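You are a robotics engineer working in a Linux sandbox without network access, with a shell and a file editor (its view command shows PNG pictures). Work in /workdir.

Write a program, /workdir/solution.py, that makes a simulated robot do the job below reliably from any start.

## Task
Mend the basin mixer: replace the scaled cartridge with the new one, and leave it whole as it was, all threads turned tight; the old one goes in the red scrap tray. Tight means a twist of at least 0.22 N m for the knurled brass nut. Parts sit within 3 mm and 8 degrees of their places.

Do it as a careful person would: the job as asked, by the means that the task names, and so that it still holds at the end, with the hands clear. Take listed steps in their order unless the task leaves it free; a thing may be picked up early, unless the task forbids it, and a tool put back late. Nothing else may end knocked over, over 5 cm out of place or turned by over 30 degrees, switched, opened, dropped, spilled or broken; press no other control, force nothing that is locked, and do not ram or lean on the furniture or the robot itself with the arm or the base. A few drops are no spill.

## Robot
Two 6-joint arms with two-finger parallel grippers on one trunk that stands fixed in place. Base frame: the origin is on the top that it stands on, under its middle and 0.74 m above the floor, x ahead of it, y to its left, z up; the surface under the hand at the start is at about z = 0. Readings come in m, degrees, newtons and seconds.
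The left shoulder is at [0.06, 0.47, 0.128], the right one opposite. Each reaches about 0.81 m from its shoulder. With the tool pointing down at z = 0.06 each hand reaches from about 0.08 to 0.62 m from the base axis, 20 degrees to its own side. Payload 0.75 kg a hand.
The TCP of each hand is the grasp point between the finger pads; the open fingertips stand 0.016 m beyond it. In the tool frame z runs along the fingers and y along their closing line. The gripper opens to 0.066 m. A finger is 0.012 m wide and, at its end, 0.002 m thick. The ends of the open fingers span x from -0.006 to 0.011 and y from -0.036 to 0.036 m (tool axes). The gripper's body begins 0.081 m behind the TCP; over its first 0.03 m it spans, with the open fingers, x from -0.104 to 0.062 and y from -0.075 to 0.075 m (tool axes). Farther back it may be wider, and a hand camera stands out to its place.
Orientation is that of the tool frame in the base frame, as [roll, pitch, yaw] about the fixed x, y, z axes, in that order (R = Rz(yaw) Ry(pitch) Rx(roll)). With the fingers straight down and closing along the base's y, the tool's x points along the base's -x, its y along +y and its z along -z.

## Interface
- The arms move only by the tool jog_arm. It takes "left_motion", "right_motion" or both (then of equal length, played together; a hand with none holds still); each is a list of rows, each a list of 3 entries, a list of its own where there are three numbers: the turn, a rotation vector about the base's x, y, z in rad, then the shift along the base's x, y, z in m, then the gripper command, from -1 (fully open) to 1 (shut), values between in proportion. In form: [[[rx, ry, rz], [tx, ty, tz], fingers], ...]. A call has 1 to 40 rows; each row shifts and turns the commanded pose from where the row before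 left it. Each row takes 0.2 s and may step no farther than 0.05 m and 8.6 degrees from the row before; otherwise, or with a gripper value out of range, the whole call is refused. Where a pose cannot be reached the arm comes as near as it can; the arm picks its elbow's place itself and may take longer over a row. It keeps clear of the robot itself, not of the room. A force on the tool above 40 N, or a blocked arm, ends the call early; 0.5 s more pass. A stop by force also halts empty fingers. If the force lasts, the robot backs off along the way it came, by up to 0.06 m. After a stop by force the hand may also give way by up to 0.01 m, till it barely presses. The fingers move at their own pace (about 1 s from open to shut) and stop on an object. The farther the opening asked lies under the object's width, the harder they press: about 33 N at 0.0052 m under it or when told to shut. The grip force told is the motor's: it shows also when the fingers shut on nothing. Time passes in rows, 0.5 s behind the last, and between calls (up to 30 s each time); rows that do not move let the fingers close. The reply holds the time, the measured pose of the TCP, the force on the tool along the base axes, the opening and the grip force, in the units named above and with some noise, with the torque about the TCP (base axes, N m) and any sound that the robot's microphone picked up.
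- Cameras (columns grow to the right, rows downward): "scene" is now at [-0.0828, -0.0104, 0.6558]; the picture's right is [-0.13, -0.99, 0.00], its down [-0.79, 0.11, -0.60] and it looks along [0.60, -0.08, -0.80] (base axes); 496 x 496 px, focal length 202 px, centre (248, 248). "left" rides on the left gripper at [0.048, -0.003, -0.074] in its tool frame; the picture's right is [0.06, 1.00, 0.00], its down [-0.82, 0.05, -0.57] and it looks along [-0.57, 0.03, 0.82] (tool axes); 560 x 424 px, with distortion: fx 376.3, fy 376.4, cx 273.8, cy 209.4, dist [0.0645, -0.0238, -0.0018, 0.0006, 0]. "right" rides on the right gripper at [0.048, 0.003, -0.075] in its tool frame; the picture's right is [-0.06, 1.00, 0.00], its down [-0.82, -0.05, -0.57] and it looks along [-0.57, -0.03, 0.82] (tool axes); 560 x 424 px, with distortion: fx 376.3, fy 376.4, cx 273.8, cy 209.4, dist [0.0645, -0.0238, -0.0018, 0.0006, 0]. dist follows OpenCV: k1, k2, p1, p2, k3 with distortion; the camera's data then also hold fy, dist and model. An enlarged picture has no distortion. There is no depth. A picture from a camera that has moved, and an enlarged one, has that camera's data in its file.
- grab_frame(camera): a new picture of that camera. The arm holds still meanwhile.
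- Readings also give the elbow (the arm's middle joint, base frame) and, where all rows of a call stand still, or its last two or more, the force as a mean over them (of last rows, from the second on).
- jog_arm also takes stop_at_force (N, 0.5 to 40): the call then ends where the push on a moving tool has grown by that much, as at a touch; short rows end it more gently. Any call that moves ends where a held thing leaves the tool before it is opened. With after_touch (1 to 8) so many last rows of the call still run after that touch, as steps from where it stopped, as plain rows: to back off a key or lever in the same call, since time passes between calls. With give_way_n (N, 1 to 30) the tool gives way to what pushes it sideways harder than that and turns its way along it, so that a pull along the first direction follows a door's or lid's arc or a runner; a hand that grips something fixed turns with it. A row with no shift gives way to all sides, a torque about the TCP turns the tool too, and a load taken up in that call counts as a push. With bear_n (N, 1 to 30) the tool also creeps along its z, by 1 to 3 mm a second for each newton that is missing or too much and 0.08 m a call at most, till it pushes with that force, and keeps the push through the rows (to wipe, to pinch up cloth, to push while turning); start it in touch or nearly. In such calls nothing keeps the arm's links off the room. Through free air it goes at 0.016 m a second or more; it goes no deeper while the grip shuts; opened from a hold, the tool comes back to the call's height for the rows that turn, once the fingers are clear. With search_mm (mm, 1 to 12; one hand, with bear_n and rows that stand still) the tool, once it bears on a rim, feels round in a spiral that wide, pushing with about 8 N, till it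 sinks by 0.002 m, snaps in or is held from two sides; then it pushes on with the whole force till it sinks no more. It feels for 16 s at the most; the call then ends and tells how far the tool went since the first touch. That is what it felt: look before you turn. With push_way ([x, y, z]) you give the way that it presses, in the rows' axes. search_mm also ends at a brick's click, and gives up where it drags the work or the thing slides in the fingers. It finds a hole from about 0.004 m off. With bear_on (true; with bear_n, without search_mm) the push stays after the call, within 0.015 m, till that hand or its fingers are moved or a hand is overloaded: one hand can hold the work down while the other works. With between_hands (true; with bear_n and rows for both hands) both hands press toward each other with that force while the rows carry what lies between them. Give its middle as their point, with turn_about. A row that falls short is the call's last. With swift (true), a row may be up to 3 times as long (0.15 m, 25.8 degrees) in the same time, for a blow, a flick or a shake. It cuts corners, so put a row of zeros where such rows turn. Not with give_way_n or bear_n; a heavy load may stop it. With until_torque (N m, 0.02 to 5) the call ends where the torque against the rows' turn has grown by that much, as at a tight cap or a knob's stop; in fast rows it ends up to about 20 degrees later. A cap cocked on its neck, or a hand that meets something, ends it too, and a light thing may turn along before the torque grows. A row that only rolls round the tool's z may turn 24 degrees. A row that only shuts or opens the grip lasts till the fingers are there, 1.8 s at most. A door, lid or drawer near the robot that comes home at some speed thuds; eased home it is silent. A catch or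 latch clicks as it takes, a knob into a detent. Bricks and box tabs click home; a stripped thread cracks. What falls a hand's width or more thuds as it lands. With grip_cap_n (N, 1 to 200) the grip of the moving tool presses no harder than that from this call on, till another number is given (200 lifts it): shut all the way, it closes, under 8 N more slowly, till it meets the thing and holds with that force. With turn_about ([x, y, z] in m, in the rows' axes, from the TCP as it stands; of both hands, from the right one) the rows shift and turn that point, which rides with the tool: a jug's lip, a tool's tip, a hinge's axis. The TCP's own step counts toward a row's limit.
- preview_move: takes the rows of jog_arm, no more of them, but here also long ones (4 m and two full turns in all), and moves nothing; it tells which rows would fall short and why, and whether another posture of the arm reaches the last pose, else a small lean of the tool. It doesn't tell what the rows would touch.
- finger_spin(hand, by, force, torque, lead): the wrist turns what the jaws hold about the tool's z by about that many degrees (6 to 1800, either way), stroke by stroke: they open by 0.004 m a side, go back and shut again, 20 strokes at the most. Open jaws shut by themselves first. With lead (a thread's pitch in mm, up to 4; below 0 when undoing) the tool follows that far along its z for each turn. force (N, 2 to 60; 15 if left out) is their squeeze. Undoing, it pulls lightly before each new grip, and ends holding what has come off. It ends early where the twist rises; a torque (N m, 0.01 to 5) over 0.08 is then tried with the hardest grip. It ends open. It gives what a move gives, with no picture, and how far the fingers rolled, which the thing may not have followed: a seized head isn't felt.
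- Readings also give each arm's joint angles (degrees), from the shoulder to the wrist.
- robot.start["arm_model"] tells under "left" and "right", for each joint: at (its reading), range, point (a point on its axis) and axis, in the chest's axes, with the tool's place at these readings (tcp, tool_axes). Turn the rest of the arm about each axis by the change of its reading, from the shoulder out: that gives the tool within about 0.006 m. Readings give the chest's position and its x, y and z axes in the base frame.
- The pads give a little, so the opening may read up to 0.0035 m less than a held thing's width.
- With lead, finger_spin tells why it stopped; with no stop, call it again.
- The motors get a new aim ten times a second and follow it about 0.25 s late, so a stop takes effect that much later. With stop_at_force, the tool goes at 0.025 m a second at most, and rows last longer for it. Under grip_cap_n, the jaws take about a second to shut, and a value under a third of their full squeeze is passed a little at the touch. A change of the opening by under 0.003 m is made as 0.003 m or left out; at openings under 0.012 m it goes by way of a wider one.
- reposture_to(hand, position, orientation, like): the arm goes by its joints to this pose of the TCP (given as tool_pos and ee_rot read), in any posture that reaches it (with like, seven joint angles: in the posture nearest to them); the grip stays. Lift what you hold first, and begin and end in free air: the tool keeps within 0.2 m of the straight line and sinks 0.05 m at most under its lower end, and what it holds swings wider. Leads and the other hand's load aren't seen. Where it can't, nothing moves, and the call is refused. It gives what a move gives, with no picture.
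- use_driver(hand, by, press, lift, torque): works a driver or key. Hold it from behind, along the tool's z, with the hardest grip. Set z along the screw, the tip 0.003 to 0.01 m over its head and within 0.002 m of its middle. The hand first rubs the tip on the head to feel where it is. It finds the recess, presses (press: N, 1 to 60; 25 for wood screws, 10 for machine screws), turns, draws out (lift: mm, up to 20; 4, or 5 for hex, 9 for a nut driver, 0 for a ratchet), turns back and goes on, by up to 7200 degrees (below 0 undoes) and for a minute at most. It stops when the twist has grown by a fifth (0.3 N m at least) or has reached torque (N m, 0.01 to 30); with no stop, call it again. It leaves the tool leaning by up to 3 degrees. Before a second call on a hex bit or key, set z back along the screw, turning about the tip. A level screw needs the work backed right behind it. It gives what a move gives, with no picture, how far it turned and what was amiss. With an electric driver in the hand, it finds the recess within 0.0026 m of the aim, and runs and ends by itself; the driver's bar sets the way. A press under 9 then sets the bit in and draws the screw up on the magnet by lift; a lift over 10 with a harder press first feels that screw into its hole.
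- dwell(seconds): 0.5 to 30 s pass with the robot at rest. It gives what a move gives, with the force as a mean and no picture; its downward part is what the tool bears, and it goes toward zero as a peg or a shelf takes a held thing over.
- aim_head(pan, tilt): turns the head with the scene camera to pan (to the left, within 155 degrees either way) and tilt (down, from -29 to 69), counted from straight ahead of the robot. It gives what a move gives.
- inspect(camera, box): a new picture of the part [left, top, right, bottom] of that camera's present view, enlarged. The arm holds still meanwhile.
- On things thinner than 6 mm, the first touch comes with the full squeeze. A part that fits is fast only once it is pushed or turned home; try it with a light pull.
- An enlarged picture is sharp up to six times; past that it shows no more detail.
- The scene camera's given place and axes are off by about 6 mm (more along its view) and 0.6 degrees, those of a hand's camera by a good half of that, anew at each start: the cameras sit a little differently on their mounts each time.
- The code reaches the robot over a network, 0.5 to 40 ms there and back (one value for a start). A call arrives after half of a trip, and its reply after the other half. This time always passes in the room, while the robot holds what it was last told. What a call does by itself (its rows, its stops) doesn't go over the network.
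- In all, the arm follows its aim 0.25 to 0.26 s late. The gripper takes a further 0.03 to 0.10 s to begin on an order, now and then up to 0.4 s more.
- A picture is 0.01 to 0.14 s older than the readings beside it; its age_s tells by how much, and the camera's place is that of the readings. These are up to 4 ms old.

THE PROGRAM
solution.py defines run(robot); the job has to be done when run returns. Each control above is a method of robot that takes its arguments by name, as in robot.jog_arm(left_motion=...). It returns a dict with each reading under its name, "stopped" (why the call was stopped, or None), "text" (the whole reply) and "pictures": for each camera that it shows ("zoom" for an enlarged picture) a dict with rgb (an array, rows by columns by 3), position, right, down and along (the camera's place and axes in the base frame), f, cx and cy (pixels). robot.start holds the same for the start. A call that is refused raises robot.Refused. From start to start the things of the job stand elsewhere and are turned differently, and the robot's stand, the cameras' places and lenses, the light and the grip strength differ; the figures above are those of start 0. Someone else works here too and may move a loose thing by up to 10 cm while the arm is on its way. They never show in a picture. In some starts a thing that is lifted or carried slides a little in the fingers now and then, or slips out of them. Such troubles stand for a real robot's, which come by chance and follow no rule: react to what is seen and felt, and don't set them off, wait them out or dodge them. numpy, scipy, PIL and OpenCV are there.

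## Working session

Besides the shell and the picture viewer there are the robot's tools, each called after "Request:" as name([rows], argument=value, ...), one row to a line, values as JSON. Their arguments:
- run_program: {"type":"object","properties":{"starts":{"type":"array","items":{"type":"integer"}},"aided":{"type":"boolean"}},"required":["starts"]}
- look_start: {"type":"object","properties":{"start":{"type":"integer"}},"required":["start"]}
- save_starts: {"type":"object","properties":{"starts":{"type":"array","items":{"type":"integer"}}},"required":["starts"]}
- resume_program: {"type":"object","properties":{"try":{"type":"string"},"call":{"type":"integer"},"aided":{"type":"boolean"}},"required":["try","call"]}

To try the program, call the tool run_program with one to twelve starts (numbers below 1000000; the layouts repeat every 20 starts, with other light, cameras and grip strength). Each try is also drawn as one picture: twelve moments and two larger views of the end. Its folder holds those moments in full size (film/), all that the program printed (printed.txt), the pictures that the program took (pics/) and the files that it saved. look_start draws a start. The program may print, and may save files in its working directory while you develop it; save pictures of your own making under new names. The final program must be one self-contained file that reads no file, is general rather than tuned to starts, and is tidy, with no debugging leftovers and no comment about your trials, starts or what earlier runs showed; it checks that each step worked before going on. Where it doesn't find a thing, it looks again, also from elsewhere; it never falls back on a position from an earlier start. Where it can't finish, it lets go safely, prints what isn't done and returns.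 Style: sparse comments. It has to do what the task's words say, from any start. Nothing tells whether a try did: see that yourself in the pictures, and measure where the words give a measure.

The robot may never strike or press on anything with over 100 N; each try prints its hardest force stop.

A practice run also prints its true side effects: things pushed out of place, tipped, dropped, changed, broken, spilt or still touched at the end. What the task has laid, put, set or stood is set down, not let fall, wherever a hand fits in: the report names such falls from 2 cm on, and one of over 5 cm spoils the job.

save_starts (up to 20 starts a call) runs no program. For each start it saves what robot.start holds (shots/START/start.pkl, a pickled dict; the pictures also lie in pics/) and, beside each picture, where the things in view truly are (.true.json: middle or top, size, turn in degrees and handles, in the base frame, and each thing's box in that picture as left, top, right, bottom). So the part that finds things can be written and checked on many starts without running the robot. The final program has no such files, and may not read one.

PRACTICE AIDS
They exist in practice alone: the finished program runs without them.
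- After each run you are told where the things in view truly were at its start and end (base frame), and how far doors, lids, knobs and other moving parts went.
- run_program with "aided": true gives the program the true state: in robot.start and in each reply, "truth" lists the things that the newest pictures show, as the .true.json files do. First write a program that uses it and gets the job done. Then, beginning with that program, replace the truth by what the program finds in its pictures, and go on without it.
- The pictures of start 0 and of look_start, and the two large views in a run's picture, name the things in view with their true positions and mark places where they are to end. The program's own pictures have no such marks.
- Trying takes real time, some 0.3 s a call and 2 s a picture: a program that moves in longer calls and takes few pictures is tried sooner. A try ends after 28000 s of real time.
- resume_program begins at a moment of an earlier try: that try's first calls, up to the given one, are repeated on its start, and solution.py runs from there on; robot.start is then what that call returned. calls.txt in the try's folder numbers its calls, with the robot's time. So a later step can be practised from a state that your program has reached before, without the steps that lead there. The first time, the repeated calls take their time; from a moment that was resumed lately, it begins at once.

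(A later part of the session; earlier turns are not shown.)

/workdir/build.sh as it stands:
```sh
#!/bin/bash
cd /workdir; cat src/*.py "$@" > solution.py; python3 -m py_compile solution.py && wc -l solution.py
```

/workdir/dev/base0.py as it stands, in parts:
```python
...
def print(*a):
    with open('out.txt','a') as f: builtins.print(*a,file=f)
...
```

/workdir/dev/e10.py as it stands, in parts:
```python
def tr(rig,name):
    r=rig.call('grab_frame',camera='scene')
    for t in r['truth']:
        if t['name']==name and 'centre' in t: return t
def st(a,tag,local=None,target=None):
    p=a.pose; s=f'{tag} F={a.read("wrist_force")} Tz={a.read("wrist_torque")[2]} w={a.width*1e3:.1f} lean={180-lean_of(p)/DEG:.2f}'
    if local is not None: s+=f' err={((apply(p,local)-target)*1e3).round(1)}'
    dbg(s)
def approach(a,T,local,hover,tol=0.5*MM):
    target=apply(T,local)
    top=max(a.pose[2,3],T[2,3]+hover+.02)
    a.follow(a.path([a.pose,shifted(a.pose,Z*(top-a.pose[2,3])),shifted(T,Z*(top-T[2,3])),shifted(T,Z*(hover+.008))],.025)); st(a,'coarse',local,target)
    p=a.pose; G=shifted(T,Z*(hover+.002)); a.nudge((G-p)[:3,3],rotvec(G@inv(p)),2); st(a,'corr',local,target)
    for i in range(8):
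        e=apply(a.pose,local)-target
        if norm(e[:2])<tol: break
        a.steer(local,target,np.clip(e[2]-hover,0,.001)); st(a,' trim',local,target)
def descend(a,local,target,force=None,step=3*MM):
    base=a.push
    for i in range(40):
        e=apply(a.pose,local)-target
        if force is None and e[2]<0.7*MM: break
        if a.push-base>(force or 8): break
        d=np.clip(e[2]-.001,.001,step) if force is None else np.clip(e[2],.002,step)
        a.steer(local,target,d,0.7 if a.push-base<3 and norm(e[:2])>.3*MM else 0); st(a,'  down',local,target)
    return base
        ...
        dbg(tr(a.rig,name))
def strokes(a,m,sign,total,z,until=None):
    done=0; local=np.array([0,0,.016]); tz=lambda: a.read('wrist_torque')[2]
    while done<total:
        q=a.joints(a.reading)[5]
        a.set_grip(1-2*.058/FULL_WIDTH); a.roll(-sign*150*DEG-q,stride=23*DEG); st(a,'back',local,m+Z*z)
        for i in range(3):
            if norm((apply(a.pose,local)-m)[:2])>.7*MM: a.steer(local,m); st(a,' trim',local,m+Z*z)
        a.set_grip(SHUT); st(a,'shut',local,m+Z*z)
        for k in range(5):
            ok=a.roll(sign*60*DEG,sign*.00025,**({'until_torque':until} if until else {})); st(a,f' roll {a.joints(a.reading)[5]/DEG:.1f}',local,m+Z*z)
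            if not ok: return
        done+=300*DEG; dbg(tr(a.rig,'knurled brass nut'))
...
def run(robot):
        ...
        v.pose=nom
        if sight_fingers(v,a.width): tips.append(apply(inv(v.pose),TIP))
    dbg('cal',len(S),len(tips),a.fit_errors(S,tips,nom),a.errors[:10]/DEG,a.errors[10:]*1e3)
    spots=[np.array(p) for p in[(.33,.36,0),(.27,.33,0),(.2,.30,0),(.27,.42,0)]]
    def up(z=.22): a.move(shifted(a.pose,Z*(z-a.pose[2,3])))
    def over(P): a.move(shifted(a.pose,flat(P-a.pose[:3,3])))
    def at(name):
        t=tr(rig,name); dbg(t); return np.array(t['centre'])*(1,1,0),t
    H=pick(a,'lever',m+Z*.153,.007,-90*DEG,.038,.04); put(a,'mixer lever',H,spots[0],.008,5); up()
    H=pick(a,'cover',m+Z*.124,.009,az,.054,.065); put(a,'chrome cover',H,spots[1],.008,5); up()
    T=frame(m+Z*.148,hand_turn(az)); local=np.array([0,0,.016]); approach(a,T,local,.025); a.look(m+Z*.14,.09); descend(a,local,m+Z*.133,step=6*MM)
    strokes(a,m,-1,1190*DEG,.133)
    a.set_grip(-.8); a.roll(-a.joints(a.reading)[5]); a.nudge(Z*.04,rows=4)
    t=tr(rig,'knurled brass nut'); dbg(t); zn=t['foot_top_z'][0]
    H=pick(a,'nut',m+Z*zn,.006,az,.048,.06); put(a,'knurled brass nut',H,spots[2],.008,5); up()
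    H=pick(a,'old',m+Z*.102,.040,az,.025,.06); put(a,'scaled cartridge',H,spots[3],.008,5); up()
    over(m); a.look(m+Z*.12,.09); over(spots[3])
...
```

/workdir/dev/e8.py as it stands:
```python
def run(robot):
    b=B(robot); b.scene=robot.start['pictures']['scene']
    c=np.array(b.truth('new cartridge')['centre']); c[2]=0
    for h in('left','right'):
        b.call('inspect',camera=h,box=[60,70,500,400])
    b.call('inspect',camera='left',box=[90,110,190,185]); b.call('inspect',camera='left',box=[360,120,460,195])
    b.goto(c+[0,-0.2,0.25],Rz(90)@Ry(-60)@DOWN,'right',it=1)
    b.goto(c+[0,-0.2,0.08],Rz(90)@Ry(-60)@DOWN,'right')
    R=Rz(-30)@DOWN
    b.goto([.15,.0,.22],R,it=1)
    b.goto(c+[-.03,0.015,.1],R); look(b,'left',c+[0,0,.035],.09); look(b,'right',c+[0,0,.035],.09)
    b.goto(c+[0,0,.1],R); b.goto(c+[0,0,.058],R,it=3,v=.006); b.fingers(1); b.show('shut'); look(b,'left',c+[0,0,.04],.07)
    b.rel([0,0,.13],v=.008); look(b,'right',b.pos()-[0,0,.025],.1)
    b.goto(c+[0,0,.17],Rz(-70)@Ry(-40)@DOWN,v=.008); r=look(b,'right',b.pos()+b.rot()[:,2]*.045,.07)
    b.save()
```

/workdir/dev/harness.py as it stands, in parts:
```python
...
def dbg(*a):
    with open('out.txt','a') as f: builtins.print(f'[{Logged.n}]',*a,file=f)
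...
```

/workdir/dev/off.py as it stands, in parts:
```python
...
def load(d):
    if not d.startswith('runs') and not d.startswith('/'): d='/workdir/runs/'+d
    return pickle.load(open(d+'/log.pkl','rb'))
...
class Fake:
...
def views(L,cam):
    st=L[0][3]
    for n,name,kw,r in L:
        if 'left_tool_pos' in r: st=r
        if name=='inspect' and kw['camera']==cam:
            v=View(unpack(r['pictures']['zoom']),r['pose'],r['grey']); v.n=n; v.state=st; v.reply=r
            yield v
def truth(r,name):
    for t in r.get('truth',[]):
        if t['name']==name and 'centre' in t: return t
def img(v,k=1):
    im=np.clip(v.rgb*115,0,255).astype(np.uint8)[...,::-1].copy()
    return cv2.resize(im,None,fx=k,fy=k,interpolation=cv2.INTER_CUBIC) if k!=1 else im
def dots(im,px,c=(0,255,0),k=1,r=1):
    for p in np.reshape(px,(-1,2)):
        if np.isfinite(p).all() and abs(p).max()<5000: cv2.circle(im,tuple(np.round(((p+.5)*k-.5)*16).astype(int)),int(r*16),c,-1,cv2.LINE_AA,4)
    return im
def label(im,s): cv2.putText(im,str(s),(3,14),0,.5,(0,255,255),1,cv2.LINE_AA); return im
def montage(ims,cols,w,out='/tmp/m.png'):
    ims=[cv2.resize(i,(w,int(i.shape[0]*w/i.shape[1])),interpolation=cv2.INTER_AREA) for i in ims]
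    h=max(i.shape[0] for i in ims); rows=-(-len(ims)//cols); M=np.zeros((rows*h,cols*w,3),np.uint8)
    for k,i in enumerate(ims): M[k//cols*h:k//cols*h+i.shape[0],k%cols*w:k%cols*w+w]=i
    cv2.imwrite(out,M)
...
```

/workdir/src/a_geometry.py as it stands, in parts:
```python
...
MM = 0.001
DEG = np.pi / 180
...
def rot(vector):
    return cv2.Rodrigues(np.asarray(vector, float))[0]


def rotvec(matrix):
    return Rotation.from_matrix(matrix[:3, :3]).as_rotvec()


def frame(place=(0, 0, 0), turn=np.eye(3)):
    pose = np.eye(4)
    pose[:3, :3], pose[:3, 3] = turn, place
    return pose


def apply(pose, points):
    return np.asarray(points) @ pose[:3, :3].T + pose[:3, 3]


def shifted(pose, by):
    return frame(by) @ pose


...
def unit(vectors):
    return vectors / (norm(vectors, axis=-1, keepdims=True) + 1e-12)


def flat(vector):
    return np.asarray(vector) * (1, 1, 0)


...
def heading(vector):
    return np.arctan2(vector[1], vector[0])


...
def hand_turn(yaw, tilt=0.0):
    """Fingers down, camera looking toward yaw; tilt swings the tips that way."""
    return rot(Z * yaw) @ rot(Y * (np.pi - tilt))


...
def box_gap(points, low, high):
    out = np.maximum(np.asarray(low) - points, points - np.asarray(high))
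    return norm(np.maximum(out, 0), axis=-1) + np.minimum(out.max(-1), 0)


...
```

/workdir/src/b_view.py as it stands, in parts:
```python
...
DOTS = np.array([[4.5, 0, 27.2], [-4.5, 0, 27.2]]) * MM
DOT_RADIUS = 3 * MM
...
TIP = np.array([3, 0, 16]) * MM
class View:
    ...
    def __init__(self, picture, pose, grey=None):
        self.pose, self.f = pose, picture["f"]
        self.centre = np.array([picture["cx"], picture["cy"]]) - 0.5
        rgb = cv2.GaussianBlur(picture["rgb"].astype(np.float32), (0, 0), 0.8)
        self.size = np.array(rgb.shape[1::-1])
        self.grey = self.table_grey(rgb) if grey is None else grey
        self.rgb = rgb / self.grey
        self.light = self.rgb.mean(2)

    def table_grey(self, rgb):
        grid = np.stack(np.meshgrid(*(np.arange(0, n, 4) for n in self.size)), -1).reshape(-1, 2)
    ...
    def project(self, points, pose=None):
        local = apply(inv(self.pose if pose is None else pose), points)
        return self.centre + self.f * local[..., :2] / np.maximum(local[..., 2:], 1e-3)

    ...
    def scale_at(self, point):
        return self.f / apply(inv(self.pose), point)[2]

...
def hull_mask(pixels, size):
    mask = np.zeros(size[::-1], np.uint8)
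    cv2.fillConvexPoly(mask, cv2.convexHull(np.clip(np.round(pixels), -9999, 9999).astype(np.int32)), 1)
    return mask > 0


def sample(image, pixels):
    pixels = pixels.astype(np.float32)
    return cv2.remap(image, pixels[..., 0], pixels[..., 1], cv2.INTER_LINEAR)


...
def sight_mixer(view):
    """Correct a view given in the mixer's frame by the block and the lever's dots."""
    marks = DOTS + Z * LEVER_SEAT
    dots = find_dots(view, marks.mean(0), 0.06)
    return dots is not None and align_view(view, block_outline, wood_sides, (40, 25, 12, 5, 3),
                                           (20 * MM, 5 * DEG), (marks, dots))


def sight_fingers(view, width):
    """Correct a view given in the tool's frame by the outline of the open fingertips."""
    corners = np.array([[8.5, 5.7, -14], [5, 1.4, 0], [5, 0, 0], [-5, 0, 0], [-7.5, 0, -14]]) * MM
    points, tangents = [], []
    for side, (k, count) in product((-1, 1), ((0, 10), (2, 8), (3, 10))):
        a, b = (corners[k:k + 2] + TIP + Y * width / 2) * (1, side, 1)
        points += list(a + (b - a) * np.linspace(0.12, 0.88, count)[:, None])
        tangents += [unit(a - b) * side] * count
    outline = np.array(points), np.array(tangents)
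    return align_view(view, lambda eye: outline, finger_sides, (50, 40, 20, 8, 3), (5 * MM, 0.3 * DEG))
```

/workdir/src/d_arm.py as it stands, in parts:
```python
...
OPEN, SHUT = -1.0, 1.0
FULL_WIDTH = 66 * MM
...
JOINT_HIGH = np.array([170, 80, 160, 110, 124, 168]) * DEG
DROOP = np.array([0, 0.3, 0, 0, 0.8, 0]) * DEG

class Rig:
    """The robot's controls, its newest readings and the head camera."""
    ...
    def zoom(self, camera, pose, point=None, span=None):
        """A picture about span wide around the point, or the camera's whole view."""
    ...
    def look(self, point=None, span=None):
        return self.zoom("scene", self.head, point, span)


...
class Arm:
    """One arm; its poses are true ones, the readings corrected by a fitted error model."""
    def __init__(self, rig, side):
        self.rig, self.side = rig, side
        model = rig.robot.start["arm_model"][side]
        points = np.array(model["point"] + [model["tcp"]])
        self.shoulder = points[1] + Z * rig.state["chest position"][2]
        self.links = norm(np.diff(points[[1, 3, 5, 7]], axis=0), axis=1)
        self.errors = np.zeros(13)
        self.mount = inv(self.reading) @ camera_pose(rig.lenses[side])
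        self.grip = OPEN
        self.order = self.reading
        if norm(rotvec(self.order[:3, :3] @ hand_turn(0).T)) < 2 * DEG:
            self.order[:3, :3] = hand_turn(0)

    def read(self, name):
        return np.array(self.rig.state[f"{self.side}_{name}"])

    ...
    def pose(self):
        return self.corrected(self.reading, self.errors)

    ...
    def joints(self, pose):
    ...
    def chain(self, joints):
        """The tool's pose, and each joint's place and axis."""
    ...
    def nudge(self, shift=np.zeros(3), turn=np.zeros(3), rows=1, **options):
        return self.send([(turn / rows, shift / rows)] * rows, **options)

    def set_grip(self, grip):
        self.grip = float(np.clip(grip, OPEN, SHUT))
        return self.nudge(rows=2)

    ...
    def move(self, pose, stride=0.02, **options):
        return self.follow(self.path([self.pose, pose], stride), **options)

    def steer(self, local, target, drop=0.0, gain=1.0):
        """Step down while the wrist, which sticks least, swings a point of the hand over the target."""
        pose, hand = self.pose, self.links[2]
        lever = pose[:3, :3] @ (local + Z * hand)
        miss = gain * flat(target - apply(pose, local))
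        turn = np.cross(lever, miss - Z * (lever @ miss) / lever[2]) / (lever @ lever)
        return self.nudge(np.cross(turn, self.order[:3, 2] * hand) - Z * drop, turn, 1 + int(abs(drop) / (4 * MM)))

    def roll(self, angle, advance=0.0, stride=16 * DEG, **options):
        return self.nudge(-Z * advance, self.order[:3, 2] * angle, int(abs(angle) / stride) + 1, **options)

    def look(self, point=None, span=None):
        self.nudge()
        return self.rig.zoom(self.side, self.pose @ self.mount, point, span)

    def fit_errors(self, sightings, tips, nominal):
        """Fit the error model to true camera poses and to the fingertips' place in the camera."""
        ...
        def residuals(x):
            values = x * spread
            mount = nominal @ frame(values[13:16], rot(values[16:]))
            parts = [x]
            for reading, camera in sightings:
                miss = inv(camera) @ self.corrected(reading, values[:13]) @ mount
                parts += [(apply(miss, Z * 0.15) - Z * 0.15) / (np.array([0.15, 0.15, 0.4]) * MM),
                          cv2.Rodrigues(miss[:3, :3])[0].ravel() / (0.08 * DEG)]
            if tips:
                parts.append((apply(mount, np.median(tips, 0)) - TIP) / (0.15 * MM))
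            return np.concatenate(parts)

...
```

View /tmp/m.png

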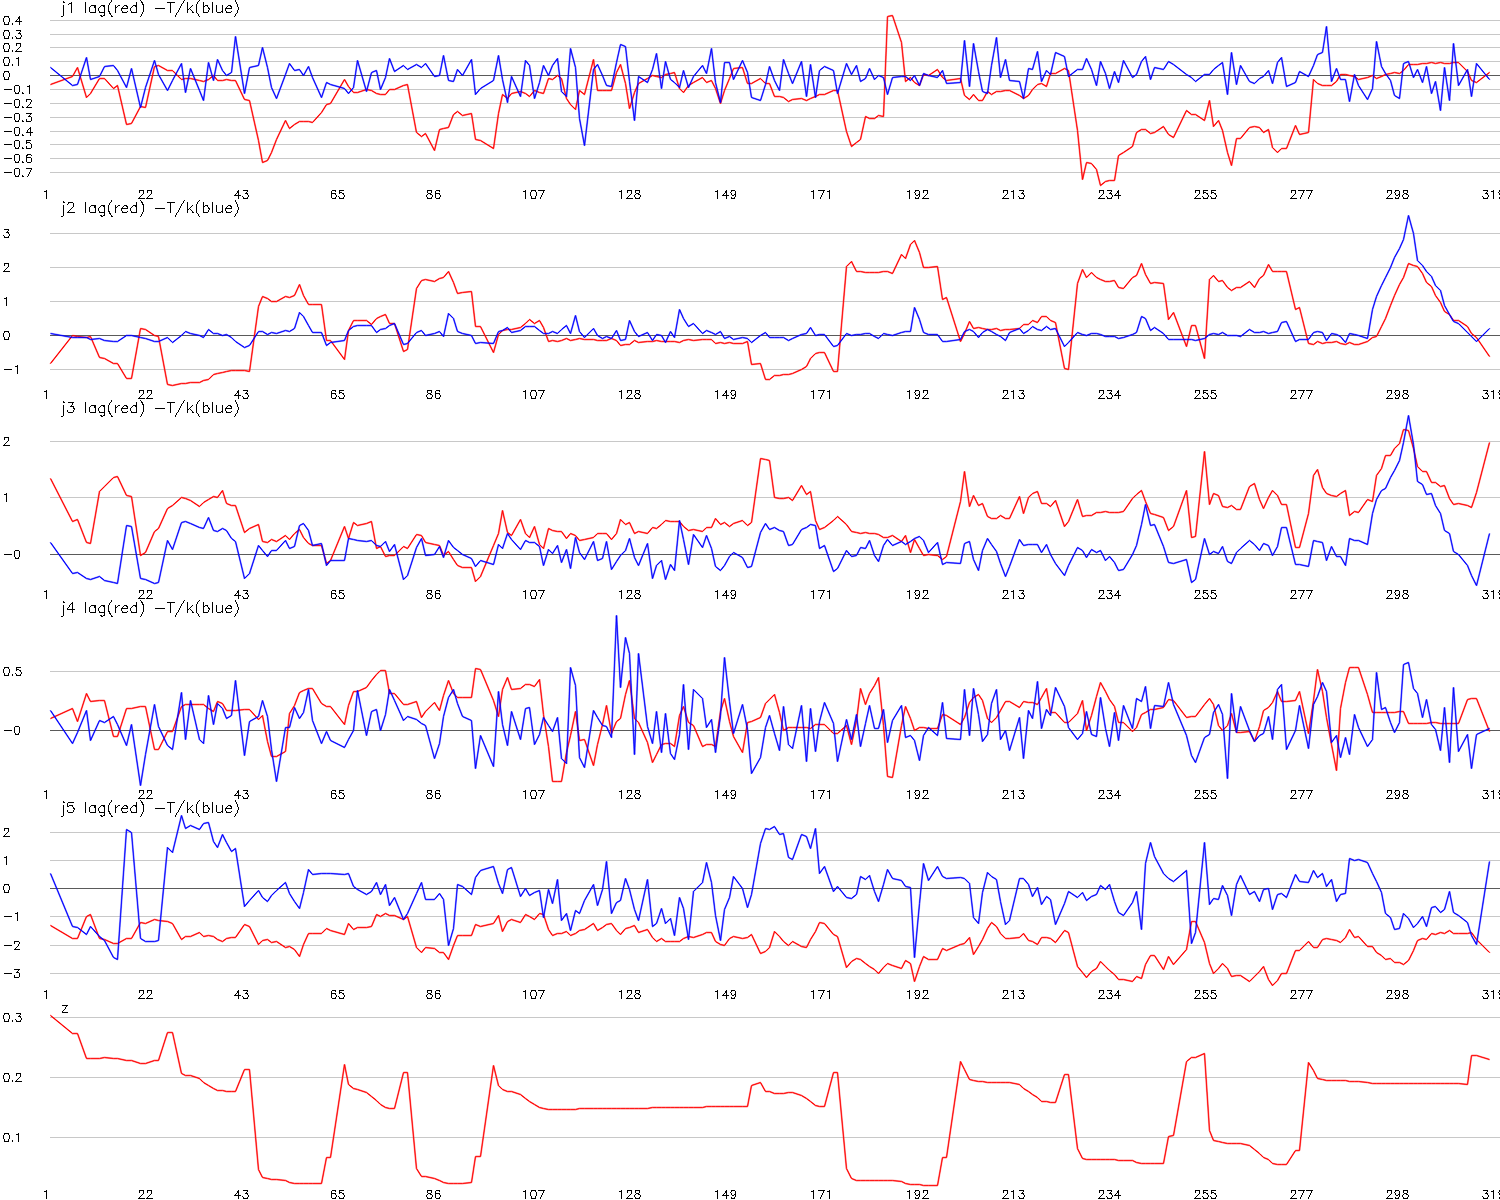

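```bash
cd /workdir
python3 - <<'EOF'
p='/workdir/src/d_arm.py'; s=open(p).read()
s=s.replace("""        self.order = self.reading
        if norm(rotvec(self.order[:3, :3] @ hand_turn(0).T)) < 2 * DEG:
            self.order[:3, :3] = hand_turn(0)
""","""        self.order = self.chain(self.joints(self.reading) - DROOP)[0]
""").replace("DROOP = np.array([0, 0.3, 0, 0, 0.8, 0]) * DEG","DROOP = np.array([0, 0.5, 0.3, 0, 0, 0]) * DEG")
open(p,'w').write(s)
EOF
cat > src/c_parts.py <<'EOF'

# ---------------------------------------------------------------- parts

class Part:
    """A turned part; its frame lies in the middle of its underside, z along its axis."""

    def __init__(self, name, profile, pinch, seat):
        self.name = name
        self.profile = np.array(profile) * MM
        self.radius, self.height = self.profile.max(0)
        self.pinch, self.seat = pinch * MM, seat * MM
        self.section = np.zeros((400, 200), np.uint8)
        cv2.fillPoly(self.section, [np.round(self.profile * 5000).astype(np.int32)], 1)
        self.pose = None

    @property
    def middle(self):
        return apply(self.pose, Z * self.height / 2)

    def girth(self, height):
        return np.flatnonzero(self.section[int(height * 5000)]).max() / 2500

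    def holds(self, points):
        rows = np.round(points[..., 2] * 5000).astype(int)
        columns = np.round(norm(points[..., :2], axis=-1) * 5000).astype(int)
        return (rows >= 0) & (self.section[np.clip(rows, 0, 399), np.minimum(columns, 199)] > 0)

    def edges(self, eye):
        """Pairs of points and tangents along every rim and along the flanks' outline."""
        pieces = [ring(Z * z, r) for r, z in self.profile if r > 0]
        for (r0, z0), (r1, z1) in zip(self.profile, self.profile[1:]):
            cosine = (r0 + (r1 - r0) * (eye[2] - z0) / (z1 - z0 + 1e-9)) / (norm(eye[:2]) + 1e-9)
            if z1 - z0 > 3 * MM and abs(cosine) < 1:
                for side in (-1, 1):
                    out = rot(Z * (heading(eye) + side * np.arccos(cosine))) @ X
                    pieces.append(line(out * r0 + Z * z0, out * r1 + Z * z1))
        return pieces

    def contour(self, eye):
        points, tangents = map(np.concatenate, zip(*self.edges(eye)))
        sight = points[:, None] + unit(eye - points)[:, None] * np.arange(1.5, 60, 1.5)[:, None] * MM
        aside = unit(np.cross(tangents, eye - points))[:, None] * 0.4 * MM
        seen = ~(self.holds(sight + aside).any(1) & self.holds(sight - aside).any(1))
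        return points[seen], tangents[seen]


class Lever(Part):
    """The hub with its handle along y."""

    LOW, HIGH = np.array([[-8.5, 0, 14], [8.5, 88, 23]]) * MM

    def holds(self, points):
        return super().holds(points) | (box_gap(points, self.LOW, self.HIGH) < 0)

    def edges(self, eye):
        pieces = super().edges(eye) + [ring(dot, DOT_RADIUS, 24) for dot in DOTS]
        (left, _, under), (right, end, over) = self.LOW, self.HIGH
        for z in (under, over):
            pieces += [line((x, self.radius, z), (x, end, z)) for x in (left, right)]
            pieces.append(line((left, end, z), (right, end, z)))
        return pieces


def ring(centre, radius, count=None):
    angles = np.linspace(0, 2 * np.pi, count or int(radius * 3000) + 8, endpoint=False)
    out = np.c_[np.cos(angles), np.sin(angles), 0 * angles]
    return centre + out * radius, np.cross(Z, out)


def line(a, b):
    a, b = np.asarray(a), np.asarray(b)
    shares = np.linspace(0.05, 0.95, int(norm(b - a) * 500) + 1)[:, None]
    return a + shares * (b - a), np.tile(unit(b - a), (len(shares), 1))


def make_parts():
    cartridge = [(0, 0), (15.5, 0), (17.5, 2), (17.5, 4), (17.5, 7.5), (17.5, 37.5), (12.5, 37.5), (12.5, 50),
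                 (4.5, 50), (4.5, 67), (3.3, 70), (0, 70)]
    return (Lever("lever", [(0, 18), (5, 18), (5, 0), (19, 0), (19, 23), (15, 27), (0, 27)], 7, 153),
            Part("cover", [(25, 0), (27, 0), (27, 22), (22, 28), (13.5, 28), (13.5, 20), (25, 20)], 9, 124),
            Part("nut", [(21, 0), (24, 0), (24, 16.5), (13.5, 17), (13.5, 12), (21, 12)], 6, 126),
            Part("old cartridge", cartridge, 40, 102), Part("new cartridge", cartridge, 40, 102))


def edge_field(view):
    """Each pixel's edge direction, as a doubled angle, with a flattened strength."""
    image = np.sqrt(cv2.GaussianBlur(view.rgb, (0, 0), 0.8) + 0.05)
    dx, dy = (cv2.Sobel(image, cv2.CV_32F, *way, scale=1 / 8 / 0.008) for way in ((1, 0), (0, 1)))
    power = (dx * dx + dy * dy).sum(2)
    field = np.dstack([(dx * dx - dy * dy).sum(2), 2 * (dx * dy).sum(2)])
    return field / (power[..., None] + 1) ** 0.85


def edge_match(view, field, poses, points, tangents):
    """How well an edge runs through each contour point, for each pose."""
    local = inv(view.pose) @ poses
    places = points @ local[:, :3, :3].transpose(0, 2, 1) + local[:, None, :3, 3]
    ways = tangents @ local[:, :3, :3].transpose(0, 2, 1)
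    plane = places[..., :2] / np.maximum(places[..., 2:], 1e-3)
    u, v = np.moveaxis(unit(ways[..., :2] - plane * ways[..., 2:]), -1, 0)
    found = sample(field, view.centre + view.f * plane)
    return found[..., 0] * (v * v - u * u) - found[..., 1] * 2 * u * v


def track(view, part, pose, freedoms, pivot=None):
    """Fit the part's contour to the picture; freedoms are rows of (shift, turn) it may be off by.

    Gives the pose and the share of the contour that has an edge under it.
    """
    random = np.random.default_rng(0)
    freedoms = np.array([np.concatenate(row) for row in freedoms])
    pivot = apply(pose, Z * part.height / 2) if pivot is None else pivot
    scale, sharp = view.scale_at(pivot), edge_field(view) * view.clear[..., None]

    def poses_of(samples):
        moves = samples @ freedoms
        poses = np.tile(np.eye(4), (len(samples), 1, 1))
        poses[:, :3, :3] = Rotation.from_rotvec(moves[:, 3:]).as_matrix()
        poses[:, :3, 3] = pivot + moves[:, :3]
        return poses @ shifted(pose, -pivot)

    def outline(at):
        points, tangents = part.contour(apply(inv(at), view.pose[:3, 3]))
        seen = sample(view.clear.astype(np.float32), view.project(apply(at, points))[None])[0] > 0.5
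        return (points[seen], tangents[seen]) if seen.sum() > 30 else (points, tangents)

    samples = random.normal(size=(3000, len(freedoms)))
    best = pose
    for blur in np.geomspace(1.2 * MM, 0.1 * MM, 14):
        field = cv2.GaussianBlur(sharp, (0, 0), max(blur * scale, 0.3))
        contour = outline(best)
        scores = edge_match(view, field, poses_of(samples), *contour).mean(1) - 0.002 * (samples ** 2).sum(1)
        elite = samples[np.argsort(-scores)[:24]]
        best = poses_of(elite[:1])[0]
        parents, a, b = elite[random.integers(0, len(elite), (3, 600))]
        samples = np.r_[elite, parents + 0.6 * (a - b) + random.normal(size=a.shape) * 0.3 * elite.std(0)]
    return best, (edge_match(view, field, best[None], *outline(best)) > 0.3).mean()

EOF
python3 - <<'EOF'
p='/workdir/src/b_view.py'; s=open(p).read()
s=s.replace("""        self.light = self.rgb.mean(2)
""","""        self.light = self.rgb.mean(2)
        self.clear = np.ones(self.light.shape, bool)
""")
s=s.replace('''def sight_fingers(view, width):''','''def mask_fingers(view, tool, width):
    corners = np.array([[6, -0.7, 1], [6, 2.5, 1], [-6, -0.7, 1], [-6, 2.5, 1],
                        [19, -0.7, -50], [19, 18, -50], [-16, -0.7, -50], [-16, 18, -50]]) * MM
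    for side in (-1, 1):
        finger = apply(tool, (corners + TIP + Y * width / 2) * (1, side, 1))
        view.clear &= ~hull_mask(view.project(finger), view.size)


def sight_fingers(view, width):''')
open(p,'w').write(s)
p='/workdir/src/d_arm.py'; s=open(p).read()
s=s.replace("""        return self.rig.zoom(self.side, self.pose @ self.mount, point, span)
""","""        view = self.rig.zoom(self.side, self.pose @ self.mount, point, span)
        mask_fingers(view, self.pose, self.width)
        return view
""")
open(p,'w').write(s)
EOF
cat > dev/a12.py <<'EOF'
exec(open('/workdir/dev/off.py').read())
def calibrated(L):
    rig=Rig(Fake(L)); m=np.array(truth(L[0][3],'chrome cover')['centre'])*(1,1,0); M=frame(m); a=Arm(rig,'left'); S=[];tips=[]; nom=a.mount
    V=list(views(L,'left'))
    for v in V[:8]:
        rig.state=v.state; v.pose=inv(M)@v.pose
        if sight_mixer(v): S.append((a.reading,M@v.pose))
        v.pose=nom
        if sight_fingers(v,a.width): tips.append(apply(inv(v.pose),TIP))
    a.fit_errors(S,tips,nom)
    for v in V[8:]:
        rig.state=v.state; v.tool=a.pose; v.width=a.width; mask_fingers(v,a.pose,a.width)
    return {v.n:v for v in V[8:]},m
O=np.zeros(3)
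def show(v,part,pose,k=1):
    im=img(v,k); im=(255*(im/255)**.7).astype(np.uint8)
    for c in cv2.findContours((~v.clear).astype(np.uint8),cv2.RETR_LIST,cv2.CHAIN_APPROX_SIMPLE)[0]: cv2.polylines(im,[c*k],True,(255,100,0))
    return dots(im,v.project(apply(pose,part.contour(apply(inv(pose),v.pose[:3,3]))[0])),k=k,r=1.0)
if __name__=='__main__':
    P=dict(zip('lcnoN',make_parts()))
    L=load(sys.argv[1]); V,m=calibrated(L); ims=[]
    for it in sys.argv[4:]:
        part=P[it[0]]; v=V[int(it[1:])]; T=v.tool; tip=apply(T,(.0015,0,.016)); x,y,z=T[:3,:3].T; t=time.time()
        held=abs(v.width-part.girth(part.pinch))<.003
        if held: p0=frame(tip-Z*part.pinch); fr=[(x*.003,O),(z*.003,O),(O,y*5*DEG),(y*.0004,O),(O,x*.7*DEG)]
        else: p0=frame(flat(tip)); fr=[(X*.005,O),(Y*.005,O),(Z*.002,O)]
        if it[0]=='l': fr.append((O,Z*4*DEG))
        p,q=track(v,part,p0,fr,tip if held else None)
        h=inv(T)@p; print(it,held,round(q,2),'hold',(h[:3,3]*1e3).round(1),(h[:2,2]/DEG).round(1),'world',(p[:3,3]*1e3).round(1),(rotvec(p)/DEG).round(1),round(time.time()-t,2))
        ims.append(label(show(v,part,p,2),it))
    montage(ims,int(sys.argv[2]),int(sys.argv[3]))
EOF
python3 dev/a12.py 014_start4 3 660 l42 l60 c77 c95 n171 n301 o229 o246 o265
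```

```text
l42 True 0.97 hold [ 1.3  0.  24. ] [-0.6  0.2] world [204.7  99.3 152.1] [-0.2 -0.2 -0.2] 0.25
l60 False 0.96 hold [-1.   4.9 71.6] [-0.1 -1.1] world [327.9 359.4  -1.3] [ 0.   0.  -0.6] 0.28
c77 True 0.7 hold [ 0.6 -0.1 24.3] [-3.2  0.2] world [204.9  99.2 176.6] [4.7 1.6 0. ] 0.28
c95 False 0.72 hold [-6.3  3.9 74.1] [ 0.7 -0.6] world [270.7 327.   -5. ] [0. 0. 0.] 0.28
n171 True 0.99 hold [-0.4 -0.  22.7] [-0.1 -0.1] world [205.1  99.3 174.9] [ 0.6  0.5 -0. ] 0.2
n301 False 1.0 hold [ 1.1  0.4 49.9] [-0.2  0. ] world [200.5 299.5  -2.1] [0. 0. 0.] 0.22
o229 True 0.8 hold [-2.7 -0.3 54.3] [4.7 0.3] world [271.3 416.    1.9] [-4.6 -2.  -0. ] 0.24
o246 False 0.85 hold [-2.6 -0.6 91.9] [0.2 0.1] world [271.1 416.8  -1.1] [0. 0. 0.] 0.28
o265 True 0.58 hold [ 6.4 -0.2 70.1] [-5.7 -0.3] world [203.1 104.2 127.8] [ 5.   1.7 -0. ] 0.26
```

View /tmp/m.png

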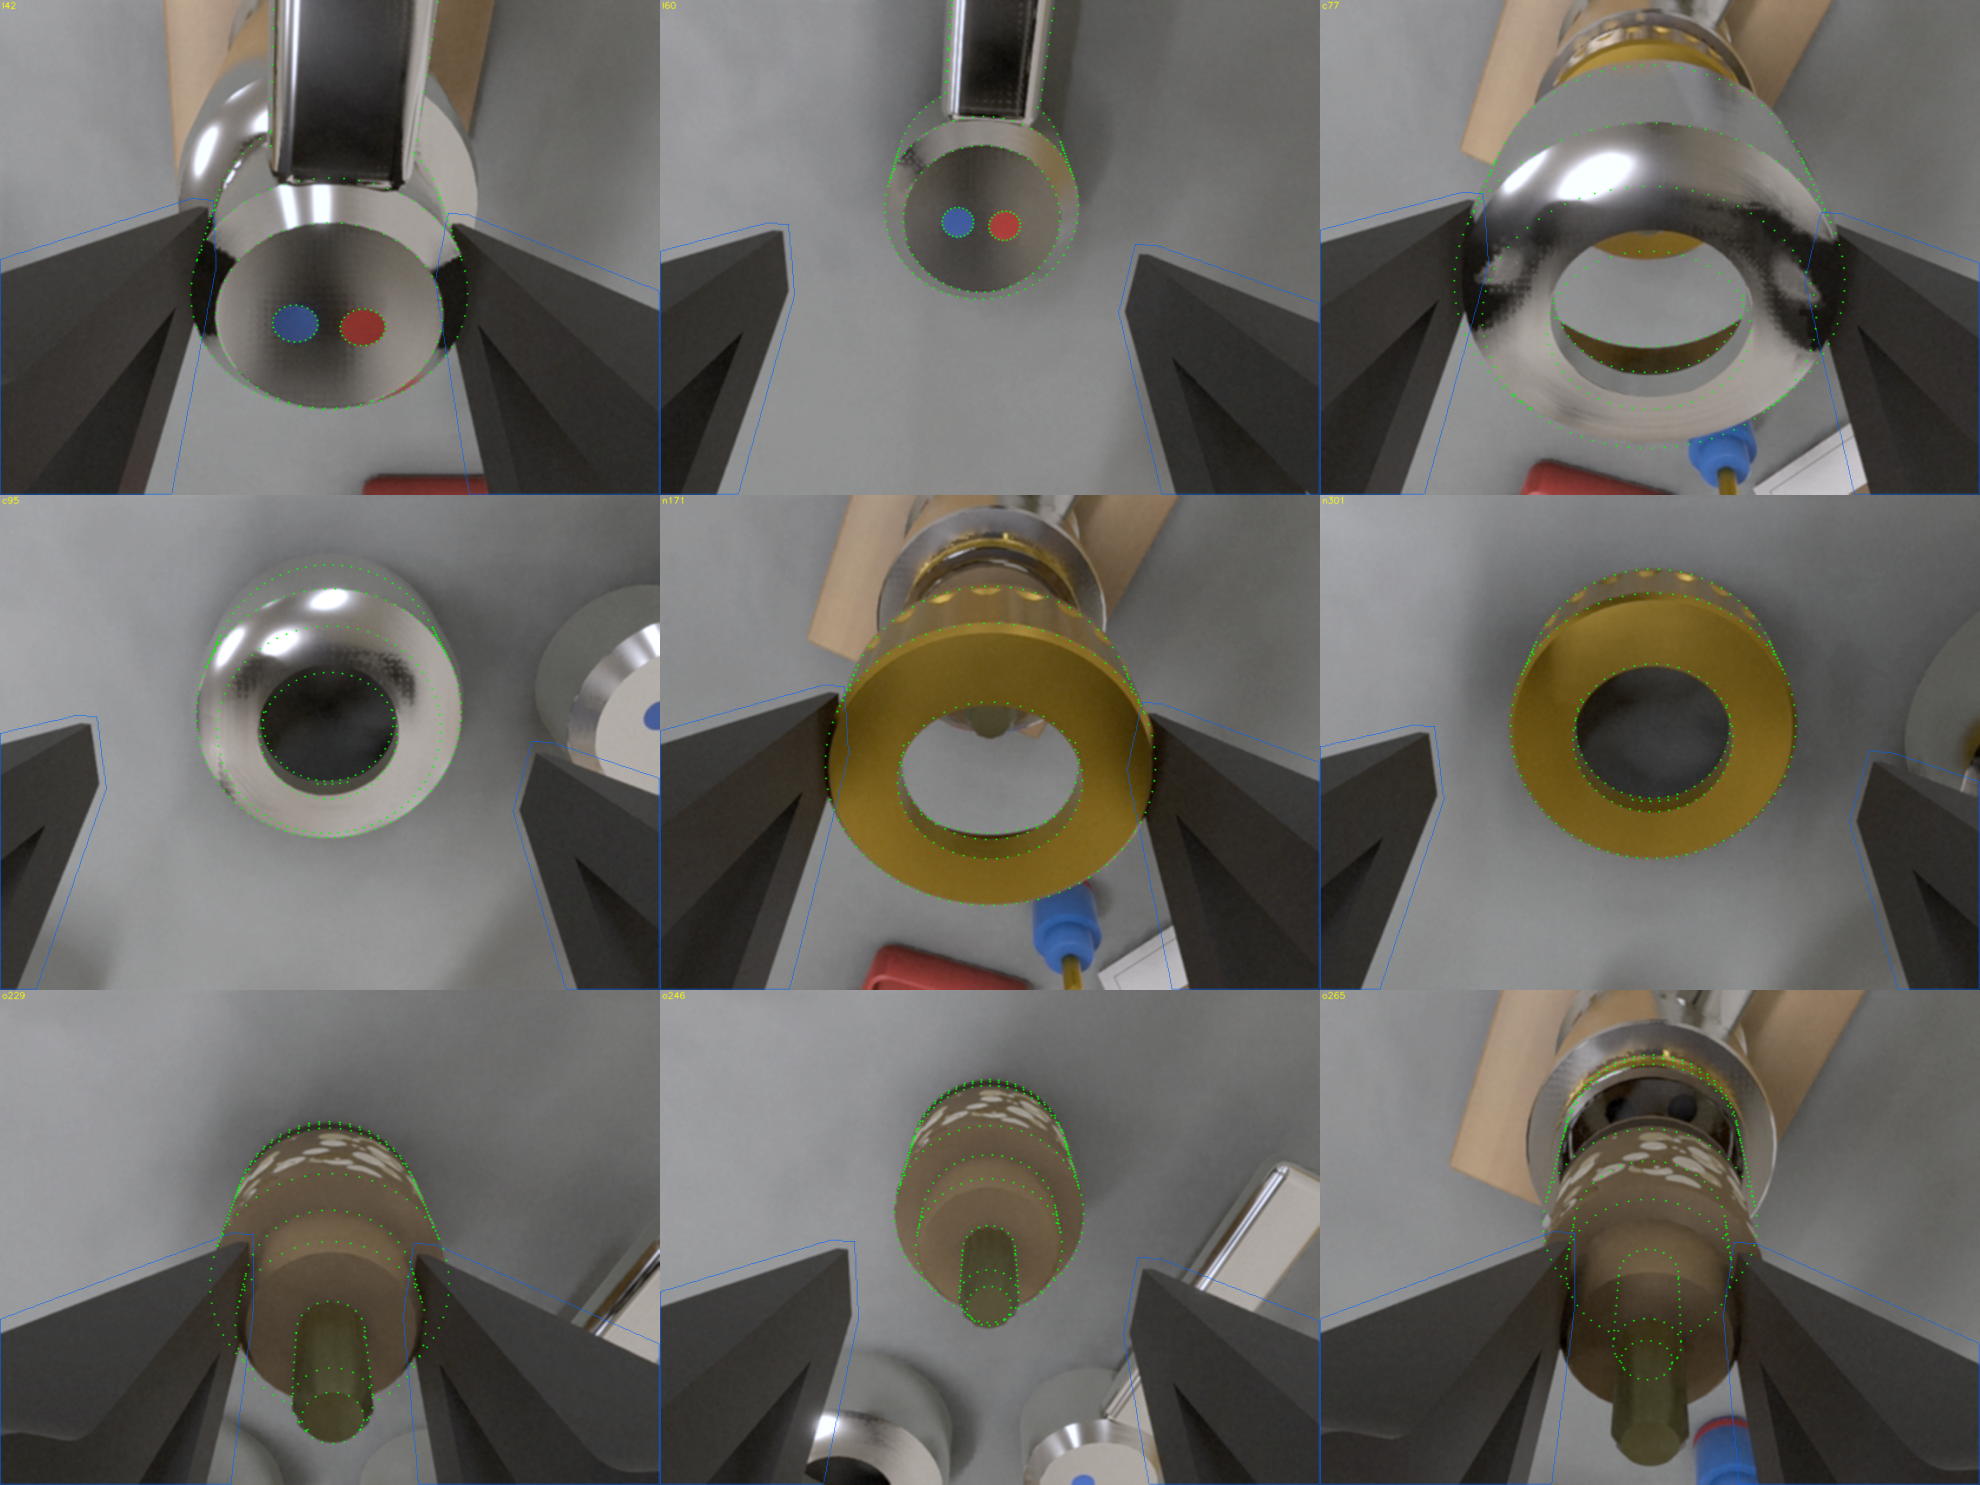

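```bash
cd /workdir; cat > dev/a13.py <<'EOF'
src=open('/workdir/dev/off.py').read(); exec(src)
exec(open('/workdir/src/d_arm.py').read().replace("- TIP) / (0.15 * MM))","- TIP) / (np.array([50,50,50]) * MM))"))
for d in sys.argv[1:]:
    L=load(d); rig=Rig(Fake(L)); m=np.array(truth(L[0][3],'chrome cover')['centre'])*(1,1,0); M=frame(m); a=Arm(rig,'left'); S=[];tips=[]; nom=a.mount
    for v in list(views(L,'left'))[:15 if '013' in d else 8]:
        rig.state=v.state; v.pose=inv(M)@v.pose
        if sight_mixer(v): S.append((a.reading,M@v.pose))
        v.pose=nom
        if sight_fingers(v,a.width): tips.append(apply(inv(v.pose),TIP))
    q=a.fit_errors(S,tips,nom); print(d,round(q,2),apply(a.mount,np.median(tips,0))*1e3)
EOF
python3 dev/a13.py 013_start{0,14,28,50,71} 014_start{4,7}
python3 - <<'EOF'
p='/workdir/src/d_arm.py'; s=open(p).read()
a=s.index("    def steer("); b=s.index("    def roll(")
s=s[:a]+'''    def steer(self, local, miss, drop=0.0, load=0.0):
        """Step down while the wrist, which sticks least, swings a point of the hand sideways.

        The joints are also set against the pitch that a newly borne load would give the hand.
        """
        pose, hand = self.pose, self.links[2]
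        lever = pose[:3, :3] @ (local + Z * hand)
        turn = np.cross(lever, miss - Z * (lever @ miss) / lever[2]) / (lever @ lever)
        shift = np.cross(turn, pose[:3, 2] * hand) - Z * drop
        tool, places, axes = self.chain(self.joints(pose))
        for place, axis, stiffness in zip(places, axes, JOINT_STIFFNESS):
            give = axis * (np.cross(Z * load, apply(tool, local) - place) @ axis) / stiffness
            turn, shift = turn + give, shift + flat(np.cross(give, tool[:3, 3] - place))
        return self.nudge(shift, turn, 1 + int(abs(drop) / (4 * MM)))

'''+s[b:]
s=s.replace("DROOP =","JOINT_STIFFNESS = (300, 300, 300, 40, 40)\nDROOP =",1)
open(p,'w').write(s)
e=open('/workdir/dev/e10.py').read()
e=e.replace("a.steer(local,target,np.clip(e[2]-hover,0,.001))","a.steer(local,-flat(e),np.clip(e[2]-hover,0,.001))").replace("a.steer(local,m);","a.steer(local,flat(m-apply(a.pose,local)));")
a=e.index("def descend"); b=e.index("def strokes")
e=e[:a]+'''PARTS=dict(zip(['lever','cover','nut','old','new'],make_parts())); O=np.zeros(3)
def descend(a,local,target,force=None,step=3*MM):
    base=a.push; borne=0
    for i in range(60):
        e=apply(a.pose,local)-target
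        if force is None and e[2]<0.7*MM: break
        if a.push-base>(force or 8): break
        d=np.clip(e[2]-.001,.001,step) if force is None else np.clip(e[2],.002,step)
        load=max(0,a.push-base-2)
        a.steer(local,-flat(e)*(0.7 if norm(e[:2])>.4*MM else 0),d,load-borne); borne=load; st(a,'  down',local,target)
    return base,borne
def ease(a,local,target,base,borne):
    for i in range(8):
        if a.push-base<2: break
        a.steer(local,O,-max(.002,(a.push-base)/1400),-borne); borne=0; st(a,'  ease',local,target)
def pick(a,name,P,yaw,lift=.03):
    dbg('--- pick',name); part=PARTS[name]; h=part.pinch; w=part.girth(h)
    T=frame(P+Z*(h+.016),hand_turn(yaw)); local=np.array([.002,0,.016]); T=shifted(T,flat(P-apply(T,local)))
    a.grip=float(np.clip(1-2*(w+.016)/FULL_WIDTH,-1,1))
    approach(a,T,local,.025 if h<.03 else .035); v=a.look(P+Z*h,.09); p=frame(P)
    if P[2]==0: p,q=track(v,part,p,[(X*.005,O),(Y*.005,O),(Z*.001,O),(O,Z*3*DEG)]); dbg('seen',q,(p[:3,3]-P)*1e3); P=flat(p[:3,3])
    descend(a,local,P+Z*h,step=6*MM); a.set_grip(SHUT); st(a,'shut',local,P+Z*h)
    hold=inv(a.pose)@frame(P)
    a.nudge(Z*lift,rows=int(lift/.005)); st(a,'lifted',local,P+Z*h); v=a.look(apply(a.pose@hold,Z*h*.7),.08)
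    if P[2]==0:
        x,y,z=a.pose[:3,:3].T
        p,q=track(v,part,a.pose@hold,[(x*.002,O),(z*.002,O),(O,y*3*DEG),(y*.0004,O),(O,x*.7*DEG)]+[(O,z*3*DEG)]*(name=='lever'),apply(a.pose,local)); h2=inv(a.pose)@p
        dbg('inhand',q,(h2-hold)[:3,3]*1e3,rotvec(h2@inv(hold))/DEG)
        if name in('lever','nut'): hold=h2
    return hold,yaw
def put(a,name,held,P,hover,force,release=True,lift=.05):
    dbg('--- put',name); hold,yaw=held
    T=frame(P)@inv(hold); local=hold[:3,3]
    approach(a,T,local,hover,.5*MM if P[2] else 2*MM); a.look(apply(a.pose@hold,Z*.01),.09)
    ease(a,local,P,*descend(a,local,P,force))
    if release:
        a.set_grip(1-2*(a.width+.016)/FULL_WIDTH); st(a,'open',local,P); a.nudge(Z*lift,rows=5); a.look(P+Z*.02,.1)
        dbg(tr(a.rig,name))
def present(a,b,held,name):
    hold,yaw=held; part=PARTS[name]; back=a.pose
    for tilt,y in((0,.13),(45,.15),(85,.15)):
        a.move(frame((.25,y,.29),hand_turn(-90*DEG,tilt*DEG)))
        c=apply(a.pose@hold,Z*part.height/2); b.move(frame(c-Y*.07,hand_turn(90*DEG,55*DEG)),.04); b.look(c,.1 if part.height>.05 else .08)
    b.move(frame((.25,-.15,.3),hand_turn(90*DEG,55*DEG)),.04); a.move(frame((.27,.3,.22),back[:3,:3]))
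'''+e[b:]
a=e.index("    H=pick(a,'lever'")
e=e[:a]+'''    b=arms[1]
    H=pick(a,'lever',m+Z*.153,-90*DEG,.04); present(a,b,H,'lever'); put(a,'mixer lever',H,spots[0],.008,5); up()
    H=pick(a,'cover',m+Z*.124,az,.07); present(a,b,H,'cover'); put(a,'chrome cover',H,spots[1],.008,5); up()
    T=frame(m+Z*.148,hand_turn(az)); local=np.array([0,0,.016]); approach(a,T,local,.025); a.look(m+Z*.14,.09); descend(a,local,m+Z*.135,step=6*MM)
    strokes(a,m,-1,1190*DEG,.135)
    a.set_grip(-.8); a.roll(-a.joints(a.reading)[5]); a.nudge(Z*.04,rows=4)
    H=pick(a,'nut',m+Z*.1305,az,.065); present(a,b,H,'nut'); put(a,'knurled brass nut',H,spots[2],.008,5); up()
    H=pick(a,'old',m+Z*.102,az,.06); present(a,b,H,'old'); put(a,'scaled cartridge',H,spots[3],.008,5); up()
    for yaw,tilt,z,bk in((80,50,.14,.07),(80,25,.18,.05)):
        b.move(frame(m+(0,-.15,.25),hand_turn(yaw*DEG,tilt*DEG))); b.move(frame(m+rot(Z*yaw*DEG)@(-bk,0,z),hand_turn(yaw*DEG,tilt*DEG))); b.look(m+Z*.125,.07)
    b.move(frame((.25,-.15,.3),hand_turn(90*DEG,55*DEG)),.04)
    P,t=at('new cartridge'); over(P)
    H=pick(a,'new',P,0); up(.27); present(a,b,H,'new'); put(a,'new cartridge',H,m+Z*.102,.036,30); up(); over(spots[2])
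    H=pick(a,'nut',spots[2],az); up(); put(a,'knurled brass nut',H,m+Z*.13,.024,6,release=False)
    strokes(a,m,1,1800*DEG,.133,until=.2)
    for i in range(8):
        a.roll(1.5*DEG); st(a,f' tight {a.joints(a.reading)[5]/DEG:.1f}')
        if abs(a.read('wrist_torque')[2])>.45: break
    a.roll(a.joints(a.reading)[5]-a.joints(a.order)[5]); a.set_grip(-.8); a.roll(-a.joints(a.reading)[5]); a.nudge(Z*.04,rows=4); a.look(m+Z*.14,.09); dbg(tr(rig,'knurled brass nut')); up(); over(spots[1])
    H=pick(a,'cover',spots[1],az); up(); put(a,'chrome cover',H,m+Z*.124,.024,6); up(); over(spots[0])
    H=pick(a,'lever',spots[0],-90*DEG); up(); put(a,'mixer lever',H,m+Z*.153,.022,20); up()
    a.move(frame(a.shoulder*(1,1,0)+(.22,0,.3),hand_turn(0)),0.04); rig.look(m+Z*.08,.25)
'''
open('/workdir/dev/e11.py','w').write(e)
EOF
./build.sh dev/harness.py dev/e11.py
```

```text
013_start0 0.54 [ 3.2244  0.0232 15.3474]
013_start14 0.53 [ 2.9541 -0.3258 17.4004]
013_start28 0.81 [ 3.2313 -0.1448 14.0538]
013_start50 0.82 [ 3.16    0.2803 16.6711]
013_start71 0.86 [ 3.0829  0.0244 17.3967]
014_start4 0.27 [ 3.1723 -0.1689 16.3236]
014_start7 0.35 [ 3.0513 -0.2513 15.9745]
844 solution.py
```

Request:
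run_program(starts=[20,40], aided=true)

```text
start 20: the program ran to its end; ended at 794 s after 573 calls; force stops 2, the hardest at 42 N; side effects: none; picture: runs/015_start20/film.png
truly, at the start (base frame, m): new cartridge middle [0.222, 0.197, 0.035], turned 33.0 degrees; chrome cover middle [0.305, 0.1, 0.138], turned -90.0 degrees; mixer lever middle [0.305, 0.135, 0.167], turned -90.0 degrees; red scrap tray top [0.325, -0.084, 0.004], turned 122.0 degrees; mixer leaflet middle [0.592, 0.207, 0.133], turned -75.0 degrees; red scrap tray middle [0.325, -0.084, 0.014], turned 122.0 degrees
truly, at the end (base frame, m): new cartridge middle [0.305, 0.1, 0.137], turned 32.0 degrees; chrome cover middle [0.304, 0.103, 0.149], turned -92.0 degrees; knurled brass nut middle [0.305, 0.1, 0.134], turned 13.0 degrees; mixer lever middle [0.298, 0.133, 0.148], turned -122.0 degrees; scaled cartridge middle [0.265, 0.419, 0.035], turned -90.0 degrees; red scrap tray top [0.325, -0.084, 0.004], turned 122.0 degrees; red scrap tray middle [0.325, -0.084, 0.014], turned 122.0 degrees

start 40: the program ran to its end; ended at 770 s after 551 calls; force stops 3, the hardest at 42 N; side effects: none; picture: runs/015_start40/film.png
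truly, at the start (base frame, m): new cartridge middle [0.222, 0.197, 0.035], turned 33.0 degrees; chrome cover middle [0.305, 0.1, 0.138], turned -90.0 degrees; mixer lever middle [0.305, 0.135, 0.167], turned -90.0 degrees; red scrap tray top [0.325, -0.084, 0.004], turned 122.0 degrees; mixer leaflet middle [0.592, 0.207, 0.133], turned -75.0 degrees; red scrap tray middle [0.325, -0.084, 0.014], turned 122.0 degrees
truly, at the end (base frame, m): chrome cover middle [0.302, 0.103, 0.142], turned -94.0 degrees; knurled brass nut middle [0.269, 0.419, 0.033], turned 23.0 degrees; mixer lever middle [0.306, 0.135, 0.168], turned -93.0 degrees; scaled cartridge middle [0.269, 0.418, 0.035], turned -90.0 degrees; red scrap tray top [0.325, -0.084, 0.004], turned 122.0 degrees; red scrap tray middle [0.325, -0.084, 0.014], turned 122.0 degrees
```

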